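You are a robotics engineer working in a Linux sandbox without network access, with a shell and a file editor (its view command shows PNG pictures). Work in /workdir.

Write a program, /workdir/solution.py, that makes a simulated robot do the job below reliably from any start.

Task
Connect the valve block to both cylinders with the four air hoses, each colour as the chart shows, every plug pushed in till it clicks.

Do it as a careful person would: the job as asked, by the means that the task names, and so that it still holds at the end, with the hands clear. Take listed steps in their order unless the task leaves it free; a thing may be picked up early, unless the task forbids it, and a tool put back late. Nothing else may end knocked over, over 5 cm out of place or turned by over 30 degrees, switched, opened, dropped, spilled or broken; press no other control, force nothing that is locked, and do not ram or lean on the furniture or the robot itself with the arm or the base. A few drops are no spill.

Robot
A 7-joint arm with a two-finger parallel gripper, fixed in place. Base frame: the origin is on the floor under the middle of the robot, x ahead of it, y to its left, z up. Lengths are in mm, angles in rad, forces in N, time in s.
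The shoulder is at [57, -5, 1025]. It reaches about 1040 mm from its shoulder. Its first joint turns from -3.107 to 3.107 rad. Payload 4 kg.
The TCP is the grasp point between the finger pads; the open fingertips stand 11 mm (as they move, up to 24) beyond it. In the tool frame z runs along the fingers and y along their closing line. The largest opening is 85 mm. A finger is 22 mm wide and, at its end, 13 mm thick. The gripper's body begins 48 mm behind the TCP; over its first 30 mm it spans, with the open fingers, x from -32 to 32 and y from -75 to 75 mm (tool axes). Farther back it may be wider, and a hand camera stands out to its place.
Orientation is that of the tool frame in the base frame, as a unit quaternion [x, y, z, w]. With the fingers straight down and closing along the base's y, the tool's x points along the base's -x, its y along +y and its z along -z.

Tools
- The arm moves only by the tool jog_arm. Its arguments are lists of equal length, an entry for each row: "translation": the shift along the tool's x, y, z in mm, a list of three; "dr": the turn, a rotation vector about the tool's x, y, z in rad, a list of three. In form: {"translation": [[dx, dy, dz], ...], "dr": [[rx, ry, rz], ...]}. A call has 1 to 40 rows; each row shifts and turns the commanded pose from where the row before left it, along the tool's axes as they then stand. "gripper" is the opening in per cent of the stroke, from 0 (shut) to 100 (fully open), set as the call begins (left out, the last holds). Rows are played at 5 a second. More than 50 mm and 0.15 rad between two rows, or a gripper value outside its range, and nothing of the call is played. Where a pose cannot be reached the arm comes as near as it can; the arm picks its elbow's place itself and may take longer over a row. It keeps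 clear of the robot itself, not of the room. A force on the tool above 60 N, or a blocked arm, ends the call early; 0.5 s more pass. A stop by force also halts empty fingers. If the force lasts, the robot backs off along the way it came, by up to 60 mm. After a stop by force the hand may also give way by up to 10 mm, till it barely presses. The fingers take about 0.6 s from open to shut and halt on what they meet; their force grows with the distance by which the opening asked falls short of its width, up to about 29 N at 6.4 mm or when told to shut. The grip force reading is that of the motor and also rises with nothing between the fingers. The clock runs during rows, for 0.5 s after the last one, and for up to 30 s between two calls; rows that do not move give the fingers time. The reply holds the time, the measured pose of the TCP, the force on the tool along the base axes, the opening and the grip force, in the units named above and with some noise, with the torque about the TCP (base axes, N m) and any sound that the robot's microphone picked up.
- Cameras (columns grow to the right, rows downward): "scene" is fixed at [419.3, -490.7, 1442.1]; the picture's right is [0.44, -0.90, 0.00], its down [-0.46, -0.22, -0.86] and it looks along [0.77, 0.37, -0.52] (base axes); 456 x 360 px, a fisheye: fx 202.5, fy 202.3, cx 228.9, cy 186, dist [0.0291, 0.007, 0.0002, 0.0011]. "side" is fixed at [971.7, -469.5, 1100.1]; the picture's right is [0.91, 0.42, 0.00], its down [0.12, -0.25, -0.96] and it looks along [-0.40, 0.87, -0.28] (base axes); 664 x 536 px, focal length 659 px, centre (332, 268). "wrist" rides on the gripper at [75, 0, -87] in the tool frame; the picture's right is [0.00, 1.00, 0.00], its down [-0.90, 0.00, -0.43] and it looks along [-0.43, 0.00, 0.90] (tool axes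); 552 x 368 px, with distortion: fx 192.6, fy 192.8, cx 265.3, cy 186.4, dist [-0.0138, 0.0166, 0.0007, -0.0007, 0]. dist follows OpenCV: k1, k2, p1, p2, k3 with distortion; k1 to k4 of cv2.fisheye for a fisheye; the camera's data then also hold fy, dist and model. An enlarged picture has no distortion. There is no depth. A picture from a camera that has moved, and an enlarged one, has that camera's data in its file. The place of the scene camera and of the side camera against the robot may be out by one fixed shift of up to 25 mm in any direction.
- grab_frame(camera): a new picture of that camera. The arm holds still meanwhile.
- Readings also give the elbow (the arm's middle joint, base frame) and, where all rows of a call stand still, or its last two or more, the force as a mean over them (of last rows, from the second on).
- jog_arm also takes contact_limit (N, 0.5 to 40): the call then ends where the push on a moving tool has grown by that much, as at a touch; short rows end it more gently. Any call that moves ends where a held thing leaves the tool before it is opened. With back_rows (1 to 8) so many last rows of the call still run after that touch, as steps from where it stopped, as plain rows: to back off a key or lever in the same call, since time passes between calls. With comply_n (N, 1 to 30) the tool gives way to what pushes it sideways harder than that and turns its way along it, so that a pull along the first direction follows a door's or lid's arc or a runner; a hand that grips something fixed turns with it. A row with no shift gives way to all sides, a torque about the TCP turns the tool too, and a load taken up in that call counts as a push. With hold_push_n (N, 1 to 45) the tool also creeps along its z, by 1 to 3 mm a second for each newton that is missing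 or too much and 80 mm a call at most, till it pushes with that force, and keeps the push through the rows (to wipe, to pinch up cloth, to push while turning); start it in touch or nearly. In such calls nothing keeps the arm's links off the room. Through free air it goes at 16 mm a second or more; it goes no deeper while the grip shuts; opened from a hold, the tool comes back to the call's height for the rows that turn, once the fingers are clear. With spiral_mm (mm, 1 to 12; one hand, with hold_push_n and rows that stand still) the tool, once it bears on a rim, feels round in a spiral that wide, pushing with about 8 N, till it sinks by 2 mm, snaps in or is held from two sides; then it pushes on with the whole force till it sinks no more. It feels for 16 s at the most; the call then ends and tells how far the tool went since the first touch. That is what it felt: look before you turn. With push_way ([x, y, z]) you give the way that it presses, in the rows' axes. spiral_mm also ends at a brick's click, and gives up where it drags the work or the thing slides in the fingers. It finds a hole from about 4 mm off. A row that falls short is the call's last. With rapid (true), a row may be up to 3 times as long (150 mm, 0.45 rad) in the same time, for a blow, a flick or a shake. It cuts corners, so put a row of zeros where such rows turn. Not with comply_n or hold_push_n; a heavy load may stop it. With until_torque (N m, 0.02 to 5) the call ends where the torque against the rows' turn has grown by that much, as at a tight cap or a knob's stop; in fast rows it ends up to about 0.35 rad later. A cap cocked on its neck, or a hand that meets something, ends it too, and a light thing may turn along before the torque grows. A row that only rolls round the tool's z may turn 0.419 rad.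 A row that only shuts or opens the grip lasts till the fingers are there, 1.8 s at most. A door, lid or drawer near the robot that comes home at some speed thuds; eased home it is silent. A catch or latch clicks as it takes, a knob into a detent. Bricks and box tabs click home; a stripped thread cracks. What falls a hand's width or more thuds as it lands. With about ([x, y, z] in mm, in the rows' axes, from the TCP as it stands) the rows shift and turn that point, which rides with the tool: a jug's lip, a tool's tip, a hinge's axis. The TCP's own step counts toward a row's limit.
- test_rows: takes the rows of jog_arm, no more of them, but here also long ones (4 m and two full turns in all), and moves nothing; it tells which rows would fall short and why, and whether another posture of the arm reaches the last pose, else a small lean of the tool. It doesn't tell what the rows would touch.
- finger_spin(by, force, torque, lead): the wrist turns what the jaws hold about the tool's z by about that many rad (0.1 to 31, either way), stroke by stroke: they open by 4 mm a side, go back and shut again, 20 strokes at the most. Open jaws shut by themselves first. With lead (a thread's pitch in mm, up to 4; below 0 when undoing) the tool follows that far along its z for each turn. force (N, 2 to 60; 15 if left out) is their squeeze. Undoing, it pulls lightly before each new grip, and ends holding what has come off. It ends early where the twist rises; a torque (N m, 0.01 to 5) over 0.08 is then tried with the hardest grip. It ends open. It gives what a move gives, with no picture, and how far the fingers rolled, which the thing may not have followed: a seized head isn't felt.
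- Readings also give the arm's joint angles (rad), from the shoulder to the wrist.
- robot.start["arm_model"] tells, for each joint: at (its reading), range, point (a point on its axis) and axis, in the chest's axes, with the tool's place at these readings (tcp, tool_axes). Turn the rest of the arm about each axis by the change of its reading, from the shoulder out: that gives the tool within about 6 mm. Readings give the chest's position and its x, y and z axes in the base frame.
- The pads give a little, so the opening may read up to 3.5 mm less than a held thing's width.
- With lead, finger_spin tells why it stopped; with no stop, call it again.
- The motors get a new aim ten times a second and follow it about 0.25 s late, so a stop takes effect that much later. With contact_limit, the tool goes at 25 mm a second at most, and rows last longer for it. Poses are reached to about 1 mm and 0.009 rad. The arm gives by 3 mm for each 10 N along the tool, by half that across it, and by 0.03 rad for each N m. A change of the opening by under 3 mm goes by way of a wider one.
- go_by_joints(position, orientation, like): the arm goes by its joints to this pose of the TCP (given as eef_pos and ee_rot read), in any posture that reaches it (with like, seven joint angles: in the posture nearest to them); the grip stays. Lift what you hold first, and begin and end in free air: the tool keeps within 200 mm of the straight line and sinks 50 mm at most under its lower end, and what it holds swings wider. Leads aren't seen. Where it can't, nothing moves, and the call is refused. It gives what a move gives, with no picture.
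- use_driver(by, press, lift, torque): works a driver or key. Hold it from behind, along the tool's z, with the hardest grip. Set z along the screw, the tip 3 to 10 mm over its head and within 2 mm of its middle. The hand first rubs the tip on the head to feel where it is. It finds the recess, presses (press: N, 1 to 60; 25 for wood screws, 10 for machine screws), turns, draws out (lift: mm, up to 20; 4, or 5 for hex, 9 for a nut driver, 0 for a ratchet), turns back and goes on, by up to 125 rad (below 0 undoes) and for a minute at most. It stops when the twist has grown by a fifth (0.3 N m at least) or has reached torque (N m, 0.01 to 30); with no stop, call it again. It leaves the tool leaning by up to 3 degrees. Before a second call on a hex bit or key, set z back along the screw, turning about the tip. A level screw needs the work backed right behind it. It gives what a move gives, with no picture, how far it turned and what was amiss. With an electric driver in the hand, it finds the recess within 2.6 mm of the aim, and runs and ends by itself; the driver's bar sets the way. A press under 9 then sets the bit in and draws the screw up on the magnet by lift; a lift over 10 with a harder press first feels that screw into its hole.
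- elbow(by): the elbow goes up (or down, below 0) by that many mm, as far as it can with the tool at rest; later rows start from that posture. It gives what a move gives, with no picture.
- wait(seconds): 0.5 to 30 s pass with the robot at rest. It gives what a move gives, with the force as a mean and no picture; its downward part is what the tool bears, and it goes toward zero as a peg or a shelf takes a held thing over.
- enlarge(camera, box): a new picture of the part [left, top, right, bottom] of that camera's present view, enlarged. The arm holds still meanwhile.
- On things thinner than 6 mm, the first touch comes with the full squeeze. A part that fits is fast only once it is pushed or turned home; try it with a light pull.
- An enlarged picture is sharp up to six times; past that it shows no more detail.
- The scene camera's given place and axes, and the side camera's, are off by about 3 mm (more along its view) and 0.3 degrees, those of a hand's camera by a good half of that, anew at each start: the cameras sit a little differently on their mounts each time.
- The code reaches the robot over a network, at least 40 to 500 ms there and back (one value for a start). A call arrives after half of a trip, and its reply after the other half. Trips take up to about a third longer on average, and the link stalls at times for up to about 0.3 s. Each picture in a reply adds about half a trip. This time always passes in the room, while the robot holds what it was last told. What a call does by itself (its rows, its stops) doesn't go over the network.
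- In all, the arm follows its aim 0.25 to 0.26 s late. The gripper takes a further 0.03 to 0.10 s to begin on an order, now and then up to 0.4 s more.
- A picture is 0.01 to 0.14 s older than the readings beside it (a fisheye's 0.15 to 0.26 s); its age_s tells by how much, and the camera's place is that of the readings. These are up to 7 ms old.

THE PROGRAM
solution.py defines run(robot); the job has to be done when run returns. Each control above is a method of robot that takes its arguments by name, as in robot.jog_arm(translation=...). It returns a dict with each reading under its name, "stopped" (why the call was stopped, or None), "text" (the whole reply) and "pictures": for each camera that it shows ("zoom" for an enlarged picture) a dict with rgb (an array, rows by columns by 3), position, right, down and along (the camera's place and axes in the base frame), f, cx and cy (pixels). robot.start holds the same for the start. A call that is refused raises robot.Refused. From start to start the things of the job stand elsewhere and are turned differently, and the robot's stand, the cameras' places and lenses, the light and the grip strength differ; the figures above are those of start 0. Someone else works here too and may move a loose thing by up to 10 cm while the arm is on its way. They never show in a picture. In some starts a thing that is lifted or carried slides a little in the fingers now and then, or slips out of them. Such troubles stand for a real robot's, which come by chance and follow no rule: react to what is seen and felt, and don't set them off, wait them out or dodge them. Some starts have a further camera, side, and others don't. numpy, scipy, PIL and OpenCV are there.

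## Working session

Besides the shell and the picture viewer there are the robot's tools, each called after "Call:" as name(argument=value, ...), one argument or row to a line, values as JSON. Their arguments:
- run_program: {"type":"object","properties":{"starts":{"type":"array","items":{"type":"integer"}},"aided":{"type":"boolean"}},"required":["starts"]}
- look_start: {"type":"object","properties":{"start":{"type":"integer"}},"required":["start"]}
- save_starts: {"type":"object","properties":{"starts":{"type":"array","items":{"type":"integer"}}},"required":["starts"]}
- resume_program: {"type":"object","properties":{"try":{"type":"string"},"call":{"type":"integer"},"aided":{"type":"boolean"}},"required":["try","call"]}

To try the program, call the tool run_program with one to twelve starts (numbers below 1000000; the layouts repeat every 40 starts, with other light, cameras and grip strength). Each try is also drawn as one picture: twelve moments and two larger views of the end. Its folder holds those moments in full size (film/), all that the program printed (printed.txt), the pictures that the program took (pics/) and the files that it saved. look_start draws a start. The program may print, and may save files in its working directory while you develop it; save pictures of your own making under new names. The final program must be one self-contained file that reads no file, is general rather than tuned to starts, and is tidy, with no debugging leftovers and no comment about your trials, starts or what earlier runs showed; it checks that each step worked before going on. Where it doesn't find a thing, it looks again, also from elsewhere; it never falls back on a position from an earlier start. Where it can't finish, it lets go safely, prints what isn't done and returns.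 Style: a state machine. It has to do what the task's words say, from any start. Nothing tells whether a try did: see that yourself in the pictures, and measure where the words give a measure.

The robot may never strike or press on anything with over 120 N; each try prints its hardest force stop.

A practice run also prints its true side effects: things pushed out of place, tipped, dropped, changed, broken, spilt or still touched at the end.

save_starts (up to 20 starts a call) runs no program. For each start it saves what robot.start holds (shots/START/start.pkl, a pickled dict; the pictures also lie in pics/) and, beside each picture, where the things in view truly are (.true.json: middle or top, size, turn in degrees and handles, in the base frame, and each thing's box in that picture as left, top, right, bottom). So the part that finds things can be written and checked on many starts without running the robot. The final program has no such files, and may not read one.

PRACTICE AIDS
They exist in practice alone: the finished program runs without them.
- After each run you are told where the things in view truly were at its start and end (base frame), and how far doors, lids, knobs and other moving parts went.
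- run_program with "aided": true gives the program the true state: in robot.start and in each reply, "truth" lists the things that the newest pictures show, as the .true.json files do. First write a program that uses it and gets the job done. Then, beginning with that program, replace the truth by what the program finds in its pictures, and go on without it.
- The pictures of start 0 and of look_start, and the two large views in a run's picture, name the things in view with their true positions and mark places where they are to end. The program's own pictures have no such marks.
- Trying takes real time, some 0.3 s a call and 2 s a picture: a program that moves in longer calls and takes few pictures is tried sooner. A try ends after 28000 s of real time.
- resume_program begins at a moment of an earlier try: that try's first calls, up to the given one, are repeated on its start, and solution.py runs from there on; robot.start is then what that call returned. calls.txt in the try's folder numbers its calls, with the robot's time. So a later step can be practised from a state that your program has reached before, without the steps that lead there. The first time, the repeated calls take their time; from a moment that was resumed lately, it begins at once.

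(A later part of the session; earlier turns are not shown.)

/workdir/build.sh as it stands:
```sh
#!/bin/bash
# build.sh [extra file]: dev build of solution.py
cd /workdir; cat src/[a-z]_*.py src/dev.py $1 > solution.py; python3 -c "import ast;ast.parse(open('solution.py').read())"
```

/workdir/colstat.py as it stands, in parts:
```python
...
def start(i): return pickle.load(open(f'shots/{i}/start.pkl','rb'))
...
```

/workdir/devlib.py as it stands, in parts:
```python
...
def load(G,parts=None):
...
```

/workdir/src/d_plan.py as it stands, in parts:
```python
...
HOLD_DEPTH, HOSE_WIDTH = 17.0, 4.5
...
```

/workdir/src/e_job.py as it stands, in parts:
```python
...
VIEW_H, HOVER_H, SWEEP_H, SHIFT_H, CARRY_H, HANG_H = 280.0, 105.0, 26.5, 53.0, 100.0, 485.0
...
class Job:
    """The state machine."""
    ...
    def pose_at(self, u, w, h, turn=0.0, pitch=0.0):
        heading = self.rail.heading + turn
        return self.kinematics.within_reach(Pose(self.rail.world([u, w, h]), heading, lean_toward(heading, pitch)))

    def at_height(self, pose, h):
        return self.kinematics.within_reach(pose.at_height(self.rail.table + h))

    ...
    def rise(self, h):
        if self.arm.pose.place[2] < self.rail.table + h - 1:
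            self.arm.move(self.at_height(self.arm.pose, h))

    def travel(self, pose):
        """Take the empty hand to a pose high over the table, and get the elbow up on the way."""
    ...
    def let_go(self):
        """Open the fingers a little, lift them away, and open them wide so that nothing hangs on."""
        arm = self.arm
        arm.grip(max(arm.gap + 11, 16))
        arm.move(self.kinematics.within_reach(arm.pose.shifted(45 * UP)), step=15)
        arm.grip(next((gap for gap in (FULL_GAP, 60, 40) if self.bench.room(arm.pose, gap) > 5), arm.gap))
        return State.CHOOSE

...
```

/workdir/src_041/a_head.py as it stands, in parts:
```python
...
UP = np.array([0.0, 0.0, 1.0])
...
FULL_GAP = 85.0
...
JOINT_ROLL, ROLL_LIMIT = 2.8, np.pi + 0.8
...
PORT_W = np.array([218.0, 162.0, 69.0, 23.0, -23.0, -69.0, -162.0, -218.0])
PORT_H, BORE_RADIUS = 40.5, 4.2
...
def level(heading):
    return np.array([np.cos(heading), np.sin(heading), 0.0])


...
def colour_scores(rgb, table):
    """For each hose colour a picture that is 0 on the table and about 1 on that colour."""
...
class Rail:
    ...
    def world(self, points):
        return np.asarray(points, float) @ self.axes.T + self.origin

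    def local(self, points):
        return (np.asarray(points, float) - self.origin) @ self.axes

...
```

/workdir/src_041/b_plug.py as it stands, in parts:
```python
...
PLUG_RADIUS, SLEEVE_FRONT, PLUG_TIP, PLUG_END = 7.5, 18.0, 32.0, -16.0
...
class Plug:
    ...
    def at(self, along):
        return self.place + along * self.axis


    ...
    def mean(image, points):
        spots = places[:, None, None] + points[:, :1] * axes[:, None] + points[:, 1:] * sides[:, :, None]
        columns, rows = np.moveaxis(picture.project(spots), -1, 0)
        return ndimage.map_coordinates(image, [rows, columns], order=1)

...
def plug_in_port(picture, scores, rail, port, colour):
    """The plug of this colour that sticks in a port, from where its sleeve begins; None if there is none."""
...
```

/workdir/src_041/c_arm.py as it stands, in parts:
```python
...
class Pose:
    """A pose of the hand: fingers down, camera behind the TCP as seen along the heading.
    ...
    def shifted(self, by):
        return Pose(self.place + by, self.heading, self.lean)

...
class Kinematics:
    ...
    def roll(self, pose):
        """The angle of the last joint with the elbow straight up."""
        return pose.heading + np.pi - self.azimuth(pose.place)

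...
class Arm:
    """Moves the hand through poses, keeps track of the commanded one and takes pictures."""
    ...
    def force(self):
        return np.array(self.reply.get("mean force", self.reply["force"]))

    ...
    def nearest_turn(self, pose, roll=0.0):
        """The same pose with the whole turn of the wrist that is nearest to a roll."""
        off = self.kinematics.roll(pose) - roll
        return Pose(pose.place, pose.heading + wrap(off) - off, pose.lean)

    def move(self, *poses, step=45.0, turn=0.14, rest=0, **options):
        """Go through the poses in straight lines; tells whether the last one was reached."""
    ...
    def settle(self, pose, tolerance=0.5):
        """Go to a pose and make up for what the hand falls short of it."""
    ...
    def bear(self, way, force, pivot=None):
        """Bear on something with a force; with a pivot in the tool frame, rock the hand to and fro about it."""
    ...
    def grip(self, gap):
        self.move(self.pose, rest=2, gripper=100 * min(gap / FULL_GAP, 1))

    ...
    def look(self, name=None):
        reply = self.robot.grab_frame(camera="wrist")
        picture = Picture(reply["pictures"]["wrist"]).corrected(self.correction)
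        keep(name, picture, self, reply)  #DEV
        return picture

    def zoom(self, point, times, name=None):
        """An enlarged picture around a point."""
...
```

```bash
cd /workdir; cat endsheet.py; python3 endsheet.py 042_start146 042_start147 042_start149 042_start151 042_start170 042_start175; cp tmp/end.png tmp/end_a.png; python3 endsheet.py 042_start181 042_start162 042_start164 042_start166 042_start177 042_start199; cp tmp/end.png tmp/end_b.png; for d in runs/042_*; do echo $d $(grep -ci snap $d/calls.txt); done; head -30 runs/042_start147/calls.txt; cat runs/042_start147/printed.txt
```

```text
import glob,cv2,numpy as np,sys
rows=[]
for r in sys.argv[1:]:
    Z=sorted(glob.glob('/workdir/runs/%s/pics/*zoom*.png'%r))
    im=np.hstack([cv2.resize(cv2.imread(f)[60:260],(300,109),interpolation=cv2.INTER_AREA) for f in Z[-3:]])
    cv2.putText(im,r.split('start')[1],(4,100),0,0.7,(255,0,255),2); rows.append(np.pad(im,((0,3),(0,8),(0,0))))
cv2.imwrite('/workdir/tmp/end.png',np.vstack([np.hstack(rows[i:i+2]) for i in range(0,len(rows),2)]))
runs/042_start146 0
runs/042_start147 0
runs/042_start149 0
runs/042_start151 0
runs/042_start162 0
runs/042_start164 0
runs/042_start166 0
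runs/042_start170 0
runs/042_start175 0
runs/042_start177 0
runs/042_start181 0
runs/042_start199 0
1 3.8 s go_by_joints
2 4.8 s jog_arm
3 4.9 s grab_frame
4 7.7 s go_by_joints
5 8.7 s jog_arm
6 8.8 s grab_frame
7 13.0 s go_by_joints
8 14.0 s jog_arm
9 14.3 s grab_frame
10 18.1 s jog_arm
11 19.2 s jog_arm
12 19.4 s grab_frame
13 24.6 s go_by_joints
14 25.7 s jog_arm
15 25.8 s grab_frame
16 30.4 s go_by_joints
17 31.5 s jog_arm
18 31.6 s grab_frame
19 33.7 s jog_arm
20 49.7 s go_by_joints
21 51.8 s jog_arm
22 51.9 s grab_frame
23 52.1 s enlarge
24 54.6 s jog_arm
25 54.7 s enlarge
26 57.2 s jog_arm
27 57.3 s enlarge
28 60.7 s jog_arm
29 60.9 s grab_frame
30 61.1 s enlarge
All four hoses are connected as the chart shows.
```

View /workdir/tmp/end_a.png

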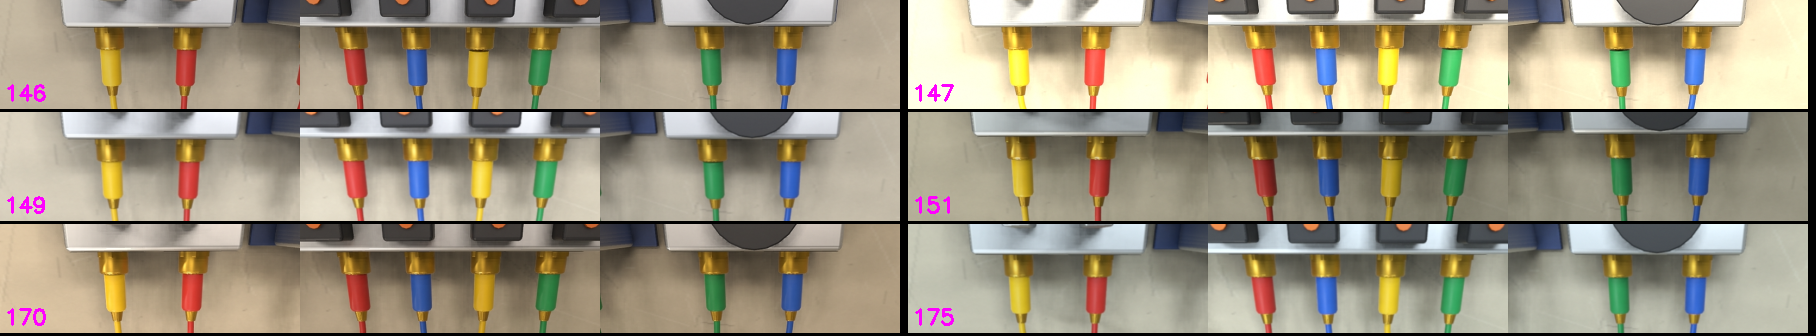

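View /workdir/tmp/end_b.png

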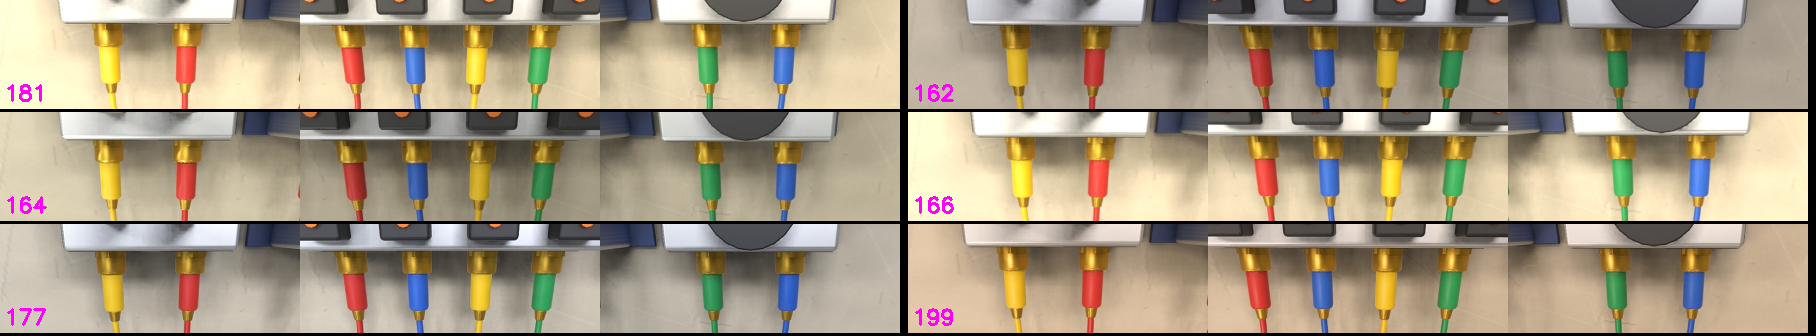

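```bash
cd /workdir; ls runs/042_start146/pics | tail -8; f=$(ls runs/042_start146/pics/*zoom*.json | tail -1); cat $f; echo; cat > cnt.py <<'E'
import glob,json,sys
from collections import Counter
for r in sorted(glob.glob('runs/%s_*'%sys.argv[1])):
    s=''
    fs=[json.load(open(f)) for f in sorted(glob.glob(r+'/pics/*zoom*.json'))]
    f0=fs[0].get('f')/2.2
    for j in fs:
        t=j['f']/f0
        s+=min({'p':2.2,'s':1.5,'E':2.8,'x':3.0,'H':3.6,'c':1.7}.items(),key=lambda kv:abs(kv[1]-t))[0]
    print(r[5:],s, 'looks at plug',s.count('E'))
E
python3 cnt.py 042; python3 - <<'E'
import glob,cv2,numpy as np
Z=sorted(glob.glob('/workdir/runs/042_start146/pics/*zoom*.png'))
im=cv2.imread(Z[-2]); print(im.shape)
cv2.imwrite('/workdir/tmp/z.png',cv2.resize(im[60:260],None,fx=2.5,fy=2.5,interpolation=cv2.INTER_CUBIC))
E
```

```text
291_zoom.json
291_zoom.png
305_zoom.json
305_zoom.png
308_zoom.json
308_zoom.png
311_zoom.json
311_zoom.png
{"position": [554.8, 328.8, 1017.5], "right": [0.7058, -0.7084, 0.0014], "down": [-0.6394, -0.6361, 0.432], "along": [-0.3051, -0.3058, -0.9019], "f": 575.8, "cx": 276.4, "cy": 355.3, "age_s": 0.112}
042_start146 ppppsssxxxxEHHsEHsEHsEsEHsEHHsEHsEHHsEHHxxx looks at plug 9
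042_start147 ppppsssxxxxEHHsEHHsxxEsxxEHHsEHsEHHsEHHsEHHsEsEHxxx looks at plug 10
042_start149 ppppsssxxxxEHHsEHHsxxEHsEHHsEHHsEHHsEHHsEHHxxx looks at plug 8
042_start151 ppppsssxxxxEHHsEHHsxxEHHsEHHsEHHsEHHsEHHsEHHxxx looks at plug 8
042_start162 ppppsssxxxxEHHsEHHsxxEHHsEHsEHHsEHsEHHsEHxxx looks at plug 8
042_start164 ppppsssxxxxEsxxxxEHHsEHHsxxEsxxEHHsEHHsEHHsEHHsEHsEHxxx looks at plug 10
042_start166 ppppsssxxEHHHsEHHsxxEHHsEHHsEsEHHsEHHsEHHsEHHxxx looks at plug 9
042_start170 ppppsssxxxxEHHsEHsEHHsEHHsEHHsEHsEHHsEHxxx looks at plug 8
042_start175 ppppsssxxxxEsxxxxEHsEHHsEHsEsEsEHsEHsEHsEHHsEHHxxx looks at plug 11
042_start177 ppppsssxxxxEHHsEHHsEHsEsEHsEHHsEHHsEHHHsEHHxxx looks at plug 9
042_start181 ppppsssxxxxEsxxxxEHsEHsEsEHHsEsEsEsEHHsEHsEHHsEHHsEHxxx looks at plug 13
042_start199 ppppsssxxxxEHHsEHHHsEHsEHHsEHHsEHHsEHHsEHHHxxx looks at plug 8
(372, 552, 3)
```

View /workdir/tmp/z.png

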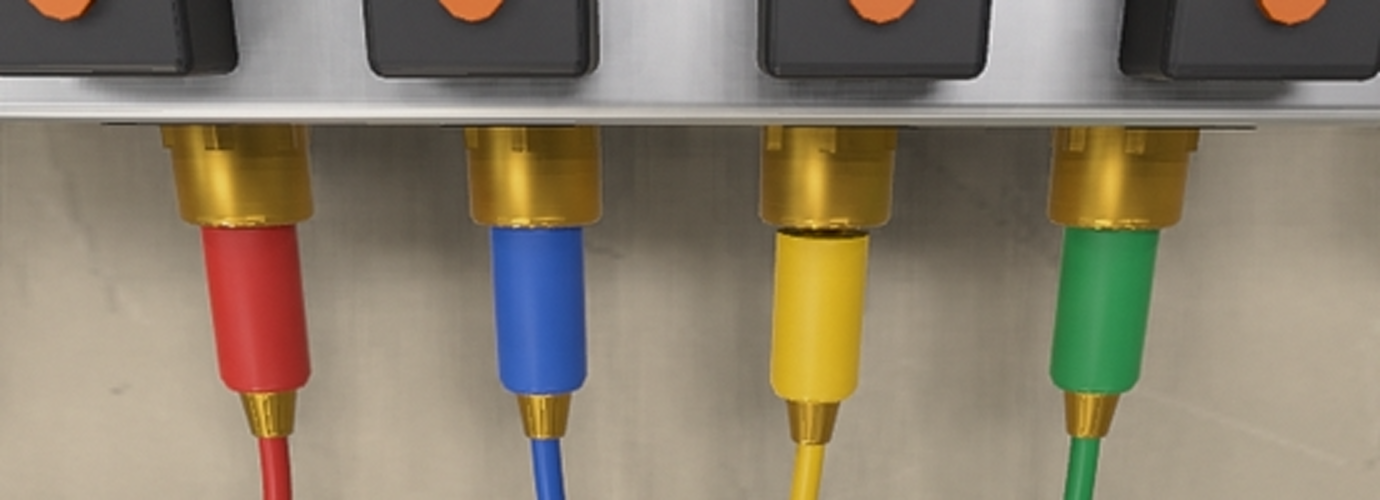

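View /workdir/runs/042_start146/film.png

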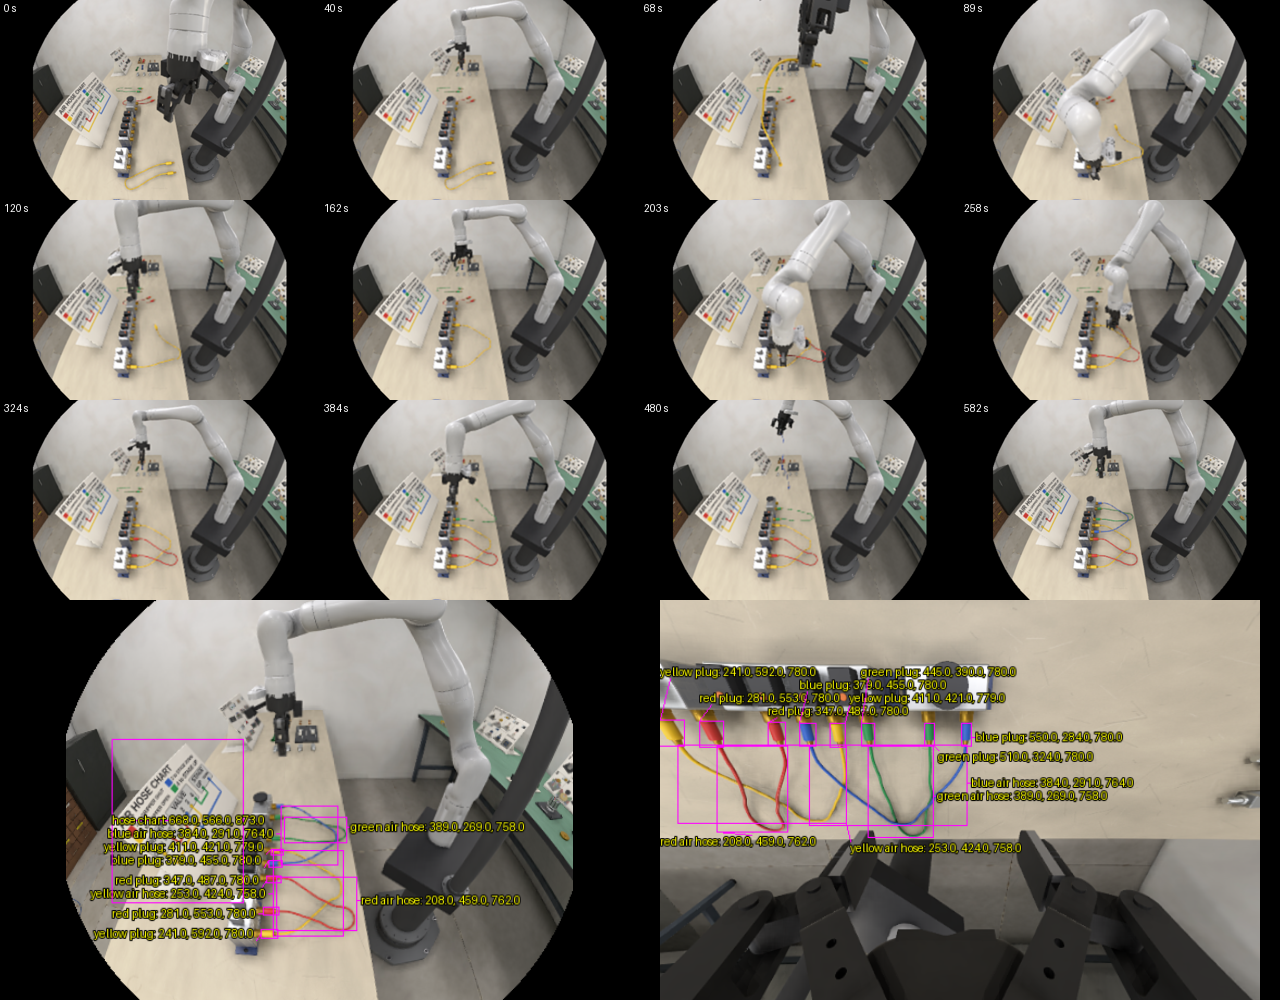

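```bash
cd /workdir; cat clk.py; echo ----; cat clk2.py; echo ----; cat res.py; echo ---; cat mkres.py; echo ---; cat src/dev.py; grep -h "^seat" runs/03[0-9]_*/log.txt runs/04[01]_*/log.txt 2>/dev/null | head -5; grep -h "MISS tug" runs/*/log.txt | tail -20
```

```text
import sys,re,glob,numpy as np
V=lambda k,x:[float(v) for v in re.search(k+r'\[(.*?)\]',x).group(1).split()]
rows={}
for r in [d for a in sys.argv[1:] for d in sorted(glob.glob('runs/'+a+'*'))]:
    try: L=open(r+'/log.txt').read().split('\n')
    except: continue
    out=[];prev=''
    for i,l in enumerate(L):
        if l.startswith('== PUSH'):
            j=i+1;mx=0;sn=None;gap=0
            while j<len(L) and not L[j].startswith(('pull','MISS','==')):
                if L[j].startswith('  '):
                    f=-V('F',L[j])[0]; mx=max(mx,f)
                    if 'snap' in L[j]: sn=f
                j+=1
            if j>=len(L): break
            d=L[j].split()[1]
            out.append('%s%s%s:%s/%s'%('R' if prev.startswith('== REGRASP') else '',l.split()[2][0],l.split()[3],('%.0f'%sn if sn is not None else '(%.0f)'%mx),d[:4]))
        if l.startswith('=='): prev=l
    rows.setdefault(int(r.split('start')[1].split('_')[0]),[]).append((r[5:8],out))
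for s in sorted(rows):
    for r,o in rows[s]:
        if o: print(s,r,' '.join(o))
----
import sys,re,glob,numpy as np
V=lambda k,x:[float(v) for v in re.search(k+r'\[(.*?)\]',x).group(1).split()]
R=[]
for r in [d for a in sys.argv[1:] for d in sorted(glob.glob('runs/'+a+'*'))]:
    if r.endswith('024_start35'): continue
    L=open(r+'/log.txt').read().split('\n');prev=''
    for i,l in enumerate(L):
        if l.startswith('== PUSH') and prev.startswith('== AIM'):
            hl=[x for x in L[max(0,i-12):i] if x.startswith('held')]
            j=i+1;M=[]
            while not L[j].startswith(('pull','MISS','==')):
                if L[j].startswith('  '): M.append(L[j])
                j+=1
            if len(M)>1:
              F=np.array([V('F',m) for m in M]); P=np.array([V(r'P\(',m) for m in M])+np.array([V('err',m) for m in M])
              P0=np.array(V(r'P\(',L[i-1]))+V('err',L[i-1])
              mx=-F[:,0].min(); ok='snap' in M[-1]
              R.append((mx+(not ok)*10,'%s %s%s held%s p%s q3 %s e0%s | '%(r[5:].replace('_start',' '),l.split()[2][0],l.split()[3],V('held ',hl[-1]),hl[-1].split('[')[2].split()[2].rstrip(']'),M[0].split('q3')[1].split()[0],V('err',L[i-1]))+' '.join('F(%.0f %.0f %.0f)z%.1f'%(*f,p[2]-P0[2]) for f,p in zip(F,P))+(' snap' if ok else ''),V('held ',hl[-1]),l.split()[3]))
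        if l.startswith('=='): prev=l
R.sort(key=lambda x:-x[0])
for x in R[:26]: print(x[1])
print()
for x in R[-8:]: print(x[1])
A=np.array([[x[0],*x[2],int(x[3])] for x in R])
for lo in range(13,22): 
    m=(A[:,3]>=lo)&(A[:,3]<lo+1)
    if m.any(): print('z',lo,m.sum(),A[m,0].mean().round(1),A[m,0].max())
for p in range(8): m=A[:,4]==p; print('port',p,A[m,0].mean().round(1),A[m,3].mean().round(1))
----

def run(robot):
    robot.start['arm_model']={'at': [0.02339, 0.2625, -0.52447, 1.46067, 0.13125, 1.45351, 2.59304], 'range': [[-3.05433, 3.05433], [-2.19911, 2.19911], [-3.05433, 3.05433], [0.03491, 2.53073], [-3.05433, 3.05433], [-2.04204, 2.04204], [-3.05433, 3.05433]], 'point': [[60.0, 0.0, -128.4], [60.1, -5.4, 0.0], [114.8, -10.5, 203.2], [166.2, -3.8, 407.2], [339.6, 109.6, 383.6], [429.3, 164.6, 371.2], [429.3, 164.7, 203.8]], 'axis': [[0.0, 0.0, 1.0], [-0.0233, 0.9997, 0.0], [-0.2594, -0.0061, -0.9657], [-0.5038, 0.854, 0.13], [-0.8475, -0.5177, 0.117], [-0.5213, 0.8534, 0.0], [-0.0001, 0.0, 1.0]], 'slides': [False, False, False, False, False, False, False], 'tcp': [429.3, 164.7, 61.7], 'tool_axes': [[-1.0, 0.0003, -0.0001], [0.0003, 1.0, 0.0], [0.0001, 0.0, -1.0]]}
    robot.start['pictures']=robot.grab_frame(camera='wrist')['pictures']
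    job=Job(robot); job.rail=_RAIL[0]=Rail([449.36347106688277, -70.54370406756456, 740.8583182102282],0.0011445933608711955); job.arm.correction=np.array([-0.47988024087870584, 0.210639521378648, -0.9104488473457646, -0.0006022254999590816, -0.0002689746153973576, 0.0027065002173536287]); job.table=np.array([200.0, 184.0, 158.0])
    note("rail",(job.rail.origin,job.rail.heading,job.arm.correction,job.table))
    job.bench=Bench(job.rail,job.kinematics); job.bench.seated={0:'yellow',4:'yellow',2:'red'}; job.colour='red'
    job.wiring={'yellow': (0, 4), 'red': (1, 2), 'green': (5, 6), 'blue': (3, 7)}
    for c in COLOURS:
        if c!=job.colour: job.tries[c]=99
    job.find_rail=lambda:State.CHOOSE
    job.run()
---
import sys,pickle
from devlib import *; load(globals())
# mkres.py run 'seated dict' colour  -> res.py: continue a resumed try at CHOOSE
r='runs/'+sys.argv[1]; o,h,c,t=dict(notes(r))['rail']; n=int(sys.argv[1].split('start')[1])%40
open('res.py','w').write('''
def run(robot):
    robot.start['arm_model']=%r
    robot.start['pictures']=robot.grab_frame(camera='wrist')['pictures']
    job=Job(robot); job.rail=_RAIL[0]=Rail(%r,%r); job.arm.correction=np.array(%r); job.table=np.array(%r)
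    note("rail",(job.rail.origin,job.rail.heading,job.arm.correction,job.table))
    job.bench=Bench(job.rail,job.kinematics); job.bench.seated=%s; job.colour=%r
    job.wiring={'yellow': (0, 4), 'red': (1, 2), 'green': (5, 6), 'blue': (3, 7)}
    for c in COLOURS:
        if c!=job.colour: job.tries[c]=99
    job.find_rail=lambda:State.CHOOSE
    job.run()
'''%(pickle.load(open('shots/%d/start.pkl'%n,'rb'))['arm_model'],o.tolist(),float(h),c.tolist(),t.tolist(),sys.argv[2],sys.argv[3]))
---
import pickle as _pk, time as _tm
_KEPT={}; _LOG=open('log.txt','w') if __name__!='offline' else None
def keep(name,picture,arm,reply):
    if name and _LOG:
        k='%03d_%s'%(len(_KEPT),name); _KEPT[k]=1
        d=dict(picture.__dict__,tcp=arm.tcp,tool=arm.tool,truth=reply.get('truth'),gap=arm.gap)
        _pk.dump((k,d),open('pics.pkl','ab')); trace('pic',k)
def note(name,obj):
    if _LOG: _pk.dump((name,obj),open('notes.pkl','ab'))
_RAIL=[None]
def _f(v,n=1):
    if isinstance(v,np.ndarray): return '['+' '.join('%.*f'%(n,x) for x in v.ravel())+']'
    if isinstance(v,(float,np.floating)): return '%.2f'%v
    if type(v).__name__=='Pose':
        r=_RAIL[0]
        return 'P(%s %.0f l%.2f)'%(_f(r.local(v.place) if r else v.place),np.degrees(v.heading-(r.heading if r else 0)),np.linalg.norm(v.lean))
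    if type(v).__name__=='Plug':
        r=_RAIL[0]
        return '%s(%s h%.0f s%.0f m%.2f)'%(v.colour,_f(r.local(v.place)),np.degrees(wrap(heading_of(v.axis)-r.heading)),np.degrees(np.arcsin(v.axis[2])),v.misfit)
    if isinstance(v,(list,tuple)): return '('+' '.join(_f(x) for x in v)+')'
    return str(v)
def trace(*a):
    if a[0] in('move','jump'):
        o=a[3]; ex=[l for l in o['text'].split('\n') if l.split(':')[0] not in ('t','eef_pos','ee_rot','force','moment','finger_gap','grasp_force','joint angles','elbow','chest position','chest axes',"joints allow a turn about the tool's z of",'mean force')]
        A=_RAIL[0].axes if _RAIL[0] else np.eye(3)
        if 'hold_push_n' in a[2] or a[2].get('contact_limit') in(10,20):
            ex.insert(0,'rot%s M%s'%(_f(100*(Rotation.from_quat(o['ee_rot'])*Pose(0,_RAIL[0].heading).rotation.inv()).as_rotvec()@A,0),_f(100*np.array(o['moment'])@A,0)))
        a=list(a); a[2]={k:v for k,v in a[2].items() if k!='push_way'}
        s='  %.0f %s %s %s err%s F%s gap %.1f q3 %.1f q7 %.2f %s'%(o['t'],a[0],_f(a[1]),a[2] or '',_f(np.array(o['eef_pos'])-a[1].place),_f(np.array(o.get('mean force',o['force']))@(_RAIL[0].axes if _RAIL[0] else np.eye(3))),o['finger_gap'],o['joint angles'][2],o['joint angles'][6],' | '.join(e[:330] for e in ex))
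    else: s=' '.join(_f(x) for x in a)
    if _LOG: _LOG.write(s+'\n'); _LOG.flush()
    else: print(s)
FIT=[0]
seat 0 yellow([-18.3 218.0 40.5] h0 s0 m0.00)
seat 1 red([-19.3 162.0 40.5] h0 s0 m0.00)
seat 2 red([-18.8 69.0 40.5] h0 s0 m0.00)
seat 4 yellow([-19.3 -23.0 40.5] h0 s0 m0.00)
seat 0 yellow([-18.8 218.0 40.5] h0 s0 m0.00)
MISS tug 14.28 12.88 5.83 False True
MISS tug 12.74 11.20 6.21 True True
MISS tug 6.20 -33.95 0.16 False False
MISS tug 14.55 12.82 5.98 False True
MISS tug 13.21 11.87 5.92 True True
MISS tug 6.70 -29.70 -0.08 True False
MISS tug 14.76 12.70 6.29 False True
MISS tug 13.58 12.05 5.79 True True
MISS tug 7.79 -30.00 -0.05 False False
MISS tug 13.65 11.69 6.31 False True
MISS tug 13.48 11.22 5.85 True True
MISS tug 3.70 -35.87 0.10 True False
MISS tug 14.73 13.70 5.79 False True
MISS tug 14.29 13.51 6.18 True True
MISS tug 6.78 -30.36 0.16 False False
MISS tug 14.23 11.57 5.89 False True
MISS tug 13.82 12.73 6.02 True True
MISS tug 6.70 -24.00 -0.05 True False
MISS tug 11.29 -26.30 -0.23 False False
MISS tug 11.76 -23.97 -0.20 False False
```

```bash
cd /workdir; tail -3 runs/042_start146/calls.txt; python3 - <<'E'
import pickle
m=pickle.load(open('shots/26/start.pkl','rb'))['arm_model']
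open('res.py','w').write('''
def run(robot):
    robot.start['arm_model']=%r
    robot.start['pictures']=robot.grab_frame(camera='wrist')['pictures']
    arm=Arm(robot); h=np.pi/4; inward=level(h)
    mid=np.array([411.0,421.0,779.5])
    pose=arm.nearest_turn(Pose(mid-11*inward+HOLD_DEPTH*UP,h),arm.kinematics.roll(arm.pose))
    if abs(arm.kinematics.roll(pose))>ROLL_LIMIT: pose=arm.nearest_turn(pose)
    arm.move(pose.shifted(180*UP)); arm.move(pose.shifted(35*UP),gripper=100*25/FULL_GAP)
    arm.settle(pose.shifted(28*UP),0.8); arm.move(arm.pose.shifted(-28*UP),step=4,rest=1,contact_limit=4)
    arm.grip(0); p0=arm.tcp; print('gap',arm.gap,'force',arm.force@inward)
    for f in (6,6,9):
        arm.bear(-inward,f); print('pull',f,'moved',(arm.tcp-p0)@inward,'force',arm.force@inward,'gap',arm.gap,arm.reply.get('heard'))
    arm.bear(-inward,1); arm.grip(25); arm.move(arm.pose.shifted(120*UP),rest=2); arm.look('end')
'''%m)
E
./build.sh res.py
```

```text
270 579.2 s enlarge
271 580.5 s jog_arm
272 581.5 s jog_arm
```

Call:
resume_program(
  try="042_start146",
  call=272,
)

```text
start 146: the program crashed; ended at 592 s after 8 calls; force stops 0; side effects: none; picture: runs/043_start146/film.png
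truly, at the start (base frame, mm): red air hose middle [625.0, 274.0, 743.0]; red plug middle [533.0, 178.0, 747.0], turned -13.0 degrees; red plug middle [581.0, 166.0, 747.0], turned -13.0 degrees; blue air hose middle [115.0, 727.0, 743.0]; blue plug middle [-3.0, 673.0, 747.0], turned -55.0 degrees; blue plug middle [25.0, 632.0, 747.0], turned -55.0 degrees; yellow air hose middle [184.0, 587.0, 743.0]; yellow plug middle [107.0, 492.0, 747.0], turned -42.0 degrees; yellow plug middle [144.0, 459.0, 747.0], turned -42.0 degrees; green air hose middle [827.0, 219.0, 743.0]; green plug middle [708.0, 166.0, 747.0], turned -55.0 degrees; green plug middle [736.0, 125.0, 747.0], turned -55.0 degrees
truly, at the end (base frame, mm): red air hose middle [195.0, 461.0, 753.0]; red plug middle [333.0, 463.0, 748.0], turned 127.0 degrees; red plug middle [281.0, 553.0, 780.0], turned 135.0 degrees; blue air hose middle [380.0, 291.0, 761.0]; blue plug middle [546.0, 280.0, 779.0], turned 135.0 degrees; blue plug middle [379.0, 455.0, 780.0], turned 135.0 degrees; yellow air hose middle [226.0, 443.0, 750.0]; yellow plug middle [386.0, 431.0, 748.0], turned 89.0 degrees; yellow plug middle [241.0, 592.0, 780.0], turned 135.0 degrees; green air hose middle [402.0, 237.0, 750.0]; green plug middle [563.0, 178.0, 748.0], turned 84.0 degrees; green plug middle [445.0, 390.0, 780.0], turned 135.0 degrees; hose chart middle [668.0, 566.0, 873.0], turned -47.0 degrees
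gap 0.0 force 0.021213203435596427
Traceback (most recent call last):
  File "solution.py", line 1579, in run
    arm.bear(-inward,f); print('pull',f,'moved',(arm.tcp-p0)@inward,'force',arm.force@inward,'gap',arm.gap,arm.reply.get('heard'))
    ~~~~~~~~^^^^^^^^^^^
  File "solution.py", line 683, in bear
    trace("move", self.pose, dict(hold_push_n=force), self.reply)  #DEV
    ~~~~~^^^^^^^^^^^^^^^^^^^^^^^^^^^^^^^^^^^^^^^^^^^^^^^^^^^^^^^^
  File "solution.py", line 1560, in trace
    ex.insert(0,'rot%s M%s'%(_f(100*(Rotation.from_quat(o['ee_rot'])*Pose(0,_RAIL[0].heading).rotation.inv()).as_rotvec()@A,0),_f(100*np.array(o['moment'])@A,0)))
                                                                            ^^^^^^^^^^^^^^^^
AttributeError: 'NoneType' object has no attribute 'heading'
```

```bash
cd /workdir; cp tmp/final_042.py solution.py; md5sum solution.py
```

```text
0cd6fb4a5a17cafa16335e951af173c9  solution.py
```

View /workdir/runs/043_start146/film.png

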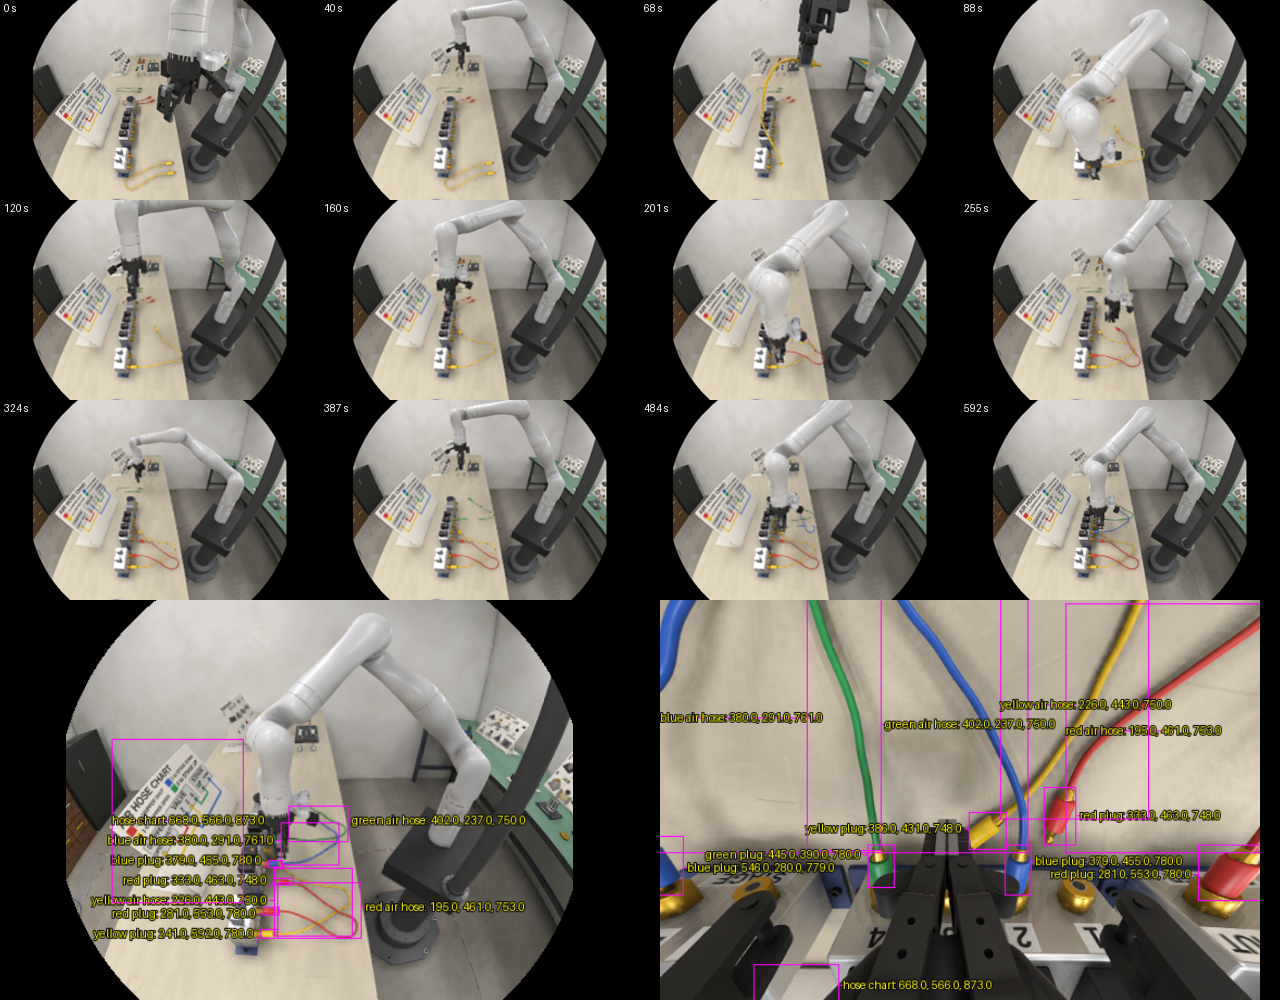

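```bash
cd /workdir; grep -n "def plug_in_port" -A28 src/b_plug.py; grep -h "^seat" runs/03[0-9]_*/log.txt runs/04[01]_*/log.txt | grep -v None | sed 's/.*(\[//' | awk '{print $1}' | sort -n | uniq -c; grep -h "^pull" runs/03[0-9]_*/log.txt runs/04[01]_*/log.txt | grep True | awk '{printf "%.0f\n",$2}' | sort -n | uniq -c
```

```text
166:def plug_in_port(picture, scores, rail, port, colour):
167-    """The plug of this colour that sticks in a port, from where its sleeve begins; None if there is none."""
168-    along, across = np.arange(-56, 0, 0.5), np.arange(-10, 10.1, 0.5)
169-    spots = rail.ports[port] + patch(along, across) @ rail.axes[:, :2].T
170-    widths = 0.5 * np.sum(sample(scores[colour], picture.project(spots).reshape(len(along), -1, 2)) > 0.45, axis=1)
171-    thick = np.clip((widths - 10.5) / 3, 0, 1)
172-    first = max(range(12, 76), key=lambda k: thick[k:k + 12].mean() - thick[k - 12:k].mean() + thick[k:k + 36].mean())
173-    if widths[first:first + 36].mean() < 8:
174-        return None
175-    return Plug(colour, rail.ports[port] + (along[first] - SLEEVE[0][0]) * rail.axes[:, 0], rail.axes[:, 0])
176-
177-
178-# ---------------------------------------------------------------- the chart and the hoses
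179-
180-def locate_chart(picture, scores):
181-    """The direction in which all four colours show close together."""
182-    near = [ndimage.gaussian_filter((score > 0.55).astype(float), 14) for score in scores.values()]
183-    return picture.rays(np.unravel_index(np.argmax(np.min(near, axis=0)), near[0].shape)[::-1])[0]
184-
185-
186-def read_wiring(picture, rail):
187-    """The two ports of each colour, from the chart's row of eight coloured dots; None if it doesn't show."""
188-    middle = picture.rgb[90:-90, 140:-140].reshape(-1, 3)
189-    scores = colour_scores(picture.rgb, np.median(middle[middle.sum(1) >= np.median(middle.sum(1))], axis=0))
190-    dots = []
191-    for index, colour in enumerate(COLOURS):
192-        depth = ndimage.gaussian_filter(ndimage.distance_transform_edt(scores[colour] > 0.45), 0.8)
193-        peaks = np.argwhere((depth == ndimage.maximum_filter(depth, 11)) & (depth > 2))
194-        peaks = peaks[np.argsort(-depth[tuple(peaks.T)])]
      1 -28.3
      2 -25.3
      1 -22.8
      2 -22.3
      3 -21.8
      1 -21.3
      3 -20.8
      6 -20.3
     32 -19.8
    105 -19.3
     98 -18.8
     32 -18.3
     15 -17.8
      2 -17.3
      4 12
     31 13
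     70 14
    106 15
     35 16
      5 17
      1 19
```

```bash
cd /workdir; cat > hook_pull.py <<'E'

def gaps(job):
    arm,rail=job.arm,job.rail; out={}
    for group in ((0,1),(2,3,4,5),(6,7)):
        w=PORT_W[list(group)].mean()
        job.travel(arm.nearest_turn(job.pose_at(-50,w,190,np.pi)))
        pic=arm.zoom(rail.world([-15,w,PORT_H]),3.0,"seat"); sc=colour_scores(pic.rgb,job.table)
        for port in group:
            out[port]=plug_in_port(pic,sc,rail,port,job.bench.seated.get(port,'red'))
    return out
def run(robot):
    job=Job(robot); job.run(); arm,rail=job.arm,job.rail; inward=rail.axes[:,0]
    before=gaps(job); res={}
    for port,plug in before.items():
        if plug is None: continue
        pose=arm.nearest_turn(Pose(plug.at(-2)+HOLD_DEPTH*UP,rail.heading))
        job.travel(job.at_height(pose,200))
        arm.move(pose.shifted(35*UP),gripper=100*25/FULL_GAP); arm.settle(pose.shifted(28*UP),0.8)
        arm.move(arm.pose.shifted(-28*UP),step=4,rest=1,contact_limit=4); arm.grip(0); p0=arm.tcp
        for f in (6,6): arm.bear(-inward,f)
        res[port]='moved %.1f force %.1f gap %.1f'%((arm.tcp-p0)@inward,arm.force@inward,arm.gap)
        arm.bear(-inward,1); job.let_go()
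    after=gaps(job); job.rise(VIEW_H)
    g=lambda p:'%.1f'%rail.local(p.at(SLEEVE_FRONT))[0] if p else None
    for port in res: print('PULL',port,'before',g(before[port]),'after',g(after[port]),res[port])
E
./build.sh hook_pull.py
```

```text
(no output)
```

Call:
run_program(
  starts=[146,147,181,175],
  aided=false,
)

```text
start 146: the program ran to its end; ended at 811 s after 406 calls; force stops 0; side effects: none; picture: runs/044_start146/film.png
truly, at the start (base frame, mm): red air hose middle [625.0, 274.0, 743.0]; red plug middle [533.0, 178.0, 747.0], turned -13.0 degrees; red plug middle [581.0, 166.0, 747.0], turned -13.0 degrees; blue air hose middle [115.0, 727.0, 743.0]; blue plug middle [-3.0, 673.0, 747.0], turned -55.0 degrees; blue plug middle [25.0, 632.0, 747.0], turned -55.0 degrees; yellow air hose middle [184.0, 587.0, 743.0]; yellow plug middle [107.0, 492.0, 747.0], turned -42.0 degrees; yellow plug middle [144.0, 459.0, 747.0], turned -42.0 degrees; green air hose middle [827.0, 219.0, 743.0]; green plug middle [708.0, 166.0, 747.0], turned -55.0 degrees; green plug middle [736.0, 125.0, 747.0], turned -55.0 degrees
truly, at the end (base frame, mm): red air hose middle [209.0, 458.0, 761.0]; red plug middle [347.0, 487.0, 780.0], turned 135.0 degrees; red plug middle [281.0, 553.0, 780.0], turned 136.0 degrees; blue air hose middle [384.0, 291.0, 764.0]; blue plug middle [550.0, 284.0, 780.0], turned 136.0 degrees; blue plug middle [380.0, 454.0, 780.0], turned 136.0 degrees; yellow air hose middle [255.0, 424.0, 758.0]; yellow plug middle [412.0, 422.0, 780.0], turned 135.0 degrees; yellow plug middle [242.0, 592.0, 780.0], turned 136.0 degrees; green air hose middle [388.0, 269.0, 758.0]; green plug middle [510.0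, 324.0, 780.0], turned 136.0 degrees; green plug middle [445.0, 389.0, 780.0], turned 136.0 degrees; hose chart middle [668.0, 566.0, 873.0], turned -47.0 degrees
All four hoses are connected as the chart shows.
[2, 2, 2, 3]
PULL 0 before -0.8 after -0.8 moved -0.1 force 5.9 gap 15.4
PULL 1 before -0.8 after -0.8 moved -0.1 force 5.8 gap 15.2
PULL 2 before -0.8 after -0.3 moved -0.1 force 6.0 gap 14.7
PULL 3 before -0.8 after -0.8 moved -0.2 force 5.7 gap 15.2
PULL 4 before -0.8 after -0.8 moved -0.2 force 5.9 gap 14.8
PULL 5 before -0.3 after -0.3 moved -0.3 force 6.0 gap 14.7
PULL 6 before -0.3 after -0.3 moved -0.2 force 5.8 gap 14.6
PULL 7 before -0.8 after -0.8 moved -0.3 force 5.8 gap 14.6

start 147: the program ran to its end; ended at 888 s after 456 calls; force stops 0; side effects: none; picture: runs/044_start147/film.png
truly, at the start (base frame, mm): red air hose middle [748.0, 206.0, 744.0]; red plug middle [661.0, 113.0, 748.0], turned -31.0 degrees; red plug middle [698.0, 84.0, 747.0], turned -33.0 degrees; blue air hose middle [55.0, 741.0, 743.0]; blue plug middle [-10.0, 628.0, 747.0], turned -19.0 degrees; blue plug middle [38.0, 612.0, 747.0], turned -19.0 degrees; yellow air hose middle [288.0, 682.0, 743.0]; yellow plug middle [197.0, 614.0, 747.0], turned -66.0 degrees; yellow plug middle [217.0, 568.0, 747.0], turned -66.0 degrees; green air hose middle [645.0, 120.0, 743.0]; green plug middle [519.0, 85.0, 747.0], turned -64.0 degrees; green plug middle [541.0, 40.0, 747.0], turned -64.0 degrees
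truly, at the end (base frame, mm): red air hose middle [261.0, 396.0, 760.0]; red plug middle [382.0, 452.0, 780.0], turned 136.0 degrees; red plug middle [317.0, 517.0, 780.0], turned 136.0 degrees; blue air hose middle [419.0, 255.0, 763.0]; blue plug middle [585.0, 249.0, 780.0], turned 136.0 degrees; blue plug middle [415.0, 419.0, 780.0], turned 136.0 degrees; yellow air hose middle [296.0, 386.0, 759.0]; yellow plug middle [447.0, 387.0, 780.0], turned 135.0 degrees; yellow plug middle [277.0, 557.0, 780.0], turned 136.0 degrees; green air hose middle [423.0, 233.0, 757.0]; green plug middle [545.0, 288.0, 780.0], turned 136.0 degrees; green plug middle [479.0, 354.0, 780.0], turned 135.0 degrees
All four hoses are connected as the chart shows.
[2, 3, 2, 2]
PULL 0 before -1.3 after -1.3 moved -0.2 force 6.2 gap 14.6
PULL 1 before -0.8 after -1.3 moved -0.3 force 6.1 gap 14.9
PULL 2 before -1.3 after -1.3 moved -0.3 force 6.3 gap 14.8
PULL 3 before -1.3 after -1.3 moved -0.4 force 6.2 gap 15.1
PULL 4 before -0.8 after -0.8 moved -0.3 force 6.0 gap 15.2
PULL 5 before -1.8 after -1.8 moved -0.1 force 5.9 gap 14.9
PULL 6 before -2.3 after -1.8 moved -0.2 force 6.1 gap 15.0
PULL 7 before -1.3 after -1.3 moved -0.1 force 6.0 gap 14.8

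start 181: the program ran to its end; ended at 943 s after 484 calls; force stops 0; side effects: none; picture: runs/044_start181/film.png
truly, at the start (base frame, mm): red air hose middle [699.0, 228.0, 743.0]; red plug middle [574.0, 238.0, 747.0], turned -42.0 degrees; red plug middle [611.0, 204.0, 747.0], turned -42.0 degrees; blue air hose middle [225.0, 594.0, 743.0]; blue plug middle [115.0, 524.0, 747.0], turned -46.0 degrees; blue plug middle [150.0, 488.0, 747.0], turned -46.0 degrees; yellow air hose middle [370.0, 697.0, 744.0]; yellow plug middle [256.0, 635.0, 748.0], turned -50.0 degrees; yellow plug middle [287.0, 597.0, 747.0], turned -51.0 degrees; green air hose middle [882.0, 140.0, 743.0]; green plug middle [768.0, 76.0, 747.0], turned -50.0 degrees; green plug middle [801.0, 38.0, 747.0], turned -50.0 degrees; hose chart middle [665.0, 633.0, 873.0], turned -51.0 degrees
truly, at the end (base frame, mm): red air hose middle [310.0, 448.0, 763.0]; red plug middle [453.0, 452.0, 780.0], turned 136.0 degrees; red plug middle [386.0, 517.0, 780.0], turned 136.0 degrees; blue air hose middle [491.0, 255.0, 763.0]; blue plug middle [656.0, 249.0, 780.0], turned 135.0 degrees; blue plug middle [486.0, 419.0, 780.0], turned 136.0 degrees; yellow air hose middle [355.0, 394.0, 757.0]; yellow plug middle [518.0, 387.0, 780.0], turned 136.0 degrees; yellow plug middle [348.0, 557.0, 780.0], turned 136.0 degrees; green air hose middle [498.0, 241.0, 758.0]; green plug middle [551.0, 354.0, 780.0], turned 136.0 degrees; green plug middle [616.0, 289.0, 780.0], turned 135.0 degrees; hose chart middle [665.0, 633.0, 873.0], turned -51.0 degrees
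All four hoses are connected as the chart shows.
[3, 5, 2, 2]
PULL 0 before -0.3 after -0.3 moved -0.2 force 6.2 gap 14.8
PULL 1 before -1.8 after -1.8 moved -0.2 force 6.2 gap 14.7
PULL 2 before -0.8 after -0.8 moved -0.3 force 6.3 gap 15.1
PULL 3 before -0.3 after -0.8 moved -0.3 force 6.0 gap 15.0
PULL 4 before -0.8 after -0.8 moved -0.4 force 5.9 gap 14.6
PULL 5 before -0.3 after -0.8 moved -0.5 force 5.9 gap 14.8
PULL 6 before -0.3 after -0.3 moved -0.1 force 5.9 gap 14.7
PULL 7 before -0.8 after -0.8 moved -0.4 force 5.8 gap 14.5

start 175: the program ran to its end; ended at 907 s after 458 calls; force stops 0; side effects: none; picture: runs/044_start175/film.png
truly, at the start (base frame, mm): red air hose middle [452.0, -282.0, 743.0]; red plug middle [331.0, -226.0, 747.0], turned -91.0 degrees; red plug middle [330.0, -275.0, 747.0], turned -91.0 degrees; blue air hose middle [494.0, 422.0, 743.0]; blue plug middle [364.0, 432.0, 747.0], turned -83.0 degrees; blue plug middle [369.0, 382.0, 747.0], turned -83.0 degrees; yellow air hose middle [529.0, 273.0, 744.0]; yellow plug middle [471.0, 218.0, 747.0], turned -96.0 degrees; yellow plug middle [465.0, 169.0, 747.0], turned -97.0 degrees; green air hose middle [556.0, -452.0, 743.0]; green plug middle [436.0, -402.0, 747.0], turned -102.0 degrees; green plug middle [426.0, -451.0, 747.0], turned -102.0 degrees
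truly, at the end (base frame, mm): red air hose middle [367.0, 114.0, 760.0]; red plug middle [490.0, 49.0, 780.0], turned 90.0 degrees; red plug middle [490.0, 142.0, 780.0], turned 90.0 degrees; blue air hose middle [377.0, -116.0, 763.0]; blue plug middle [490.0, -238.0, 780.0], turned 90.0 degrees; blue plug middle [490.0, 3.0, 780.0], turned 89.0 degrees; yellow air hose middle [399.0, 51.0, 761.0]; yellow plug middle [490.0, -43.0, 780.0], turned 89.0 degrees; yellow plug middle [490.0, 198.0, 780.0], turned 91.0 degrees; green air hose middle [365.0, -133.0, 758.0]; green plug middle [490.0, -182.0, 780.0], turned 90.0 degrees; green plug middle [490.0, -89.0, 780.0], turned 89.0 degrees; hose chart middle [708.0, -6.0, 873.0], turned -97.0 degrees
All four hoses are connected as the chart shows.
[3, 2, 2, 3]
PULL 0 before -1.8 after -1.3 moved -0.1 force 5.9 gap 14.9
PULL 1 before -1.8 after -1.3 moved -0.2 force 6.0 gap 14.8
PULL 2 before -1.3 after -1.8 moved -0.3 force 6.1 gap 14.8
PULL 3 before -1.8 after -1.8 moved -0.2 force 6.1 gap 15.1
PULL 4 before -1.8 after -1.8 moved -0.2 force 6.2 gap 15.2
PULL 5 before -1.3 after -1.8 moved -0.3 force 5.9 gap 14.7
PULL 6 before -1.3 after -1.3 moved -0.3 force 6.1 gap 15.1
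PULL 7 before -1.3 after -1.8 moved -0.1 force 6.0 gap 14.5
```

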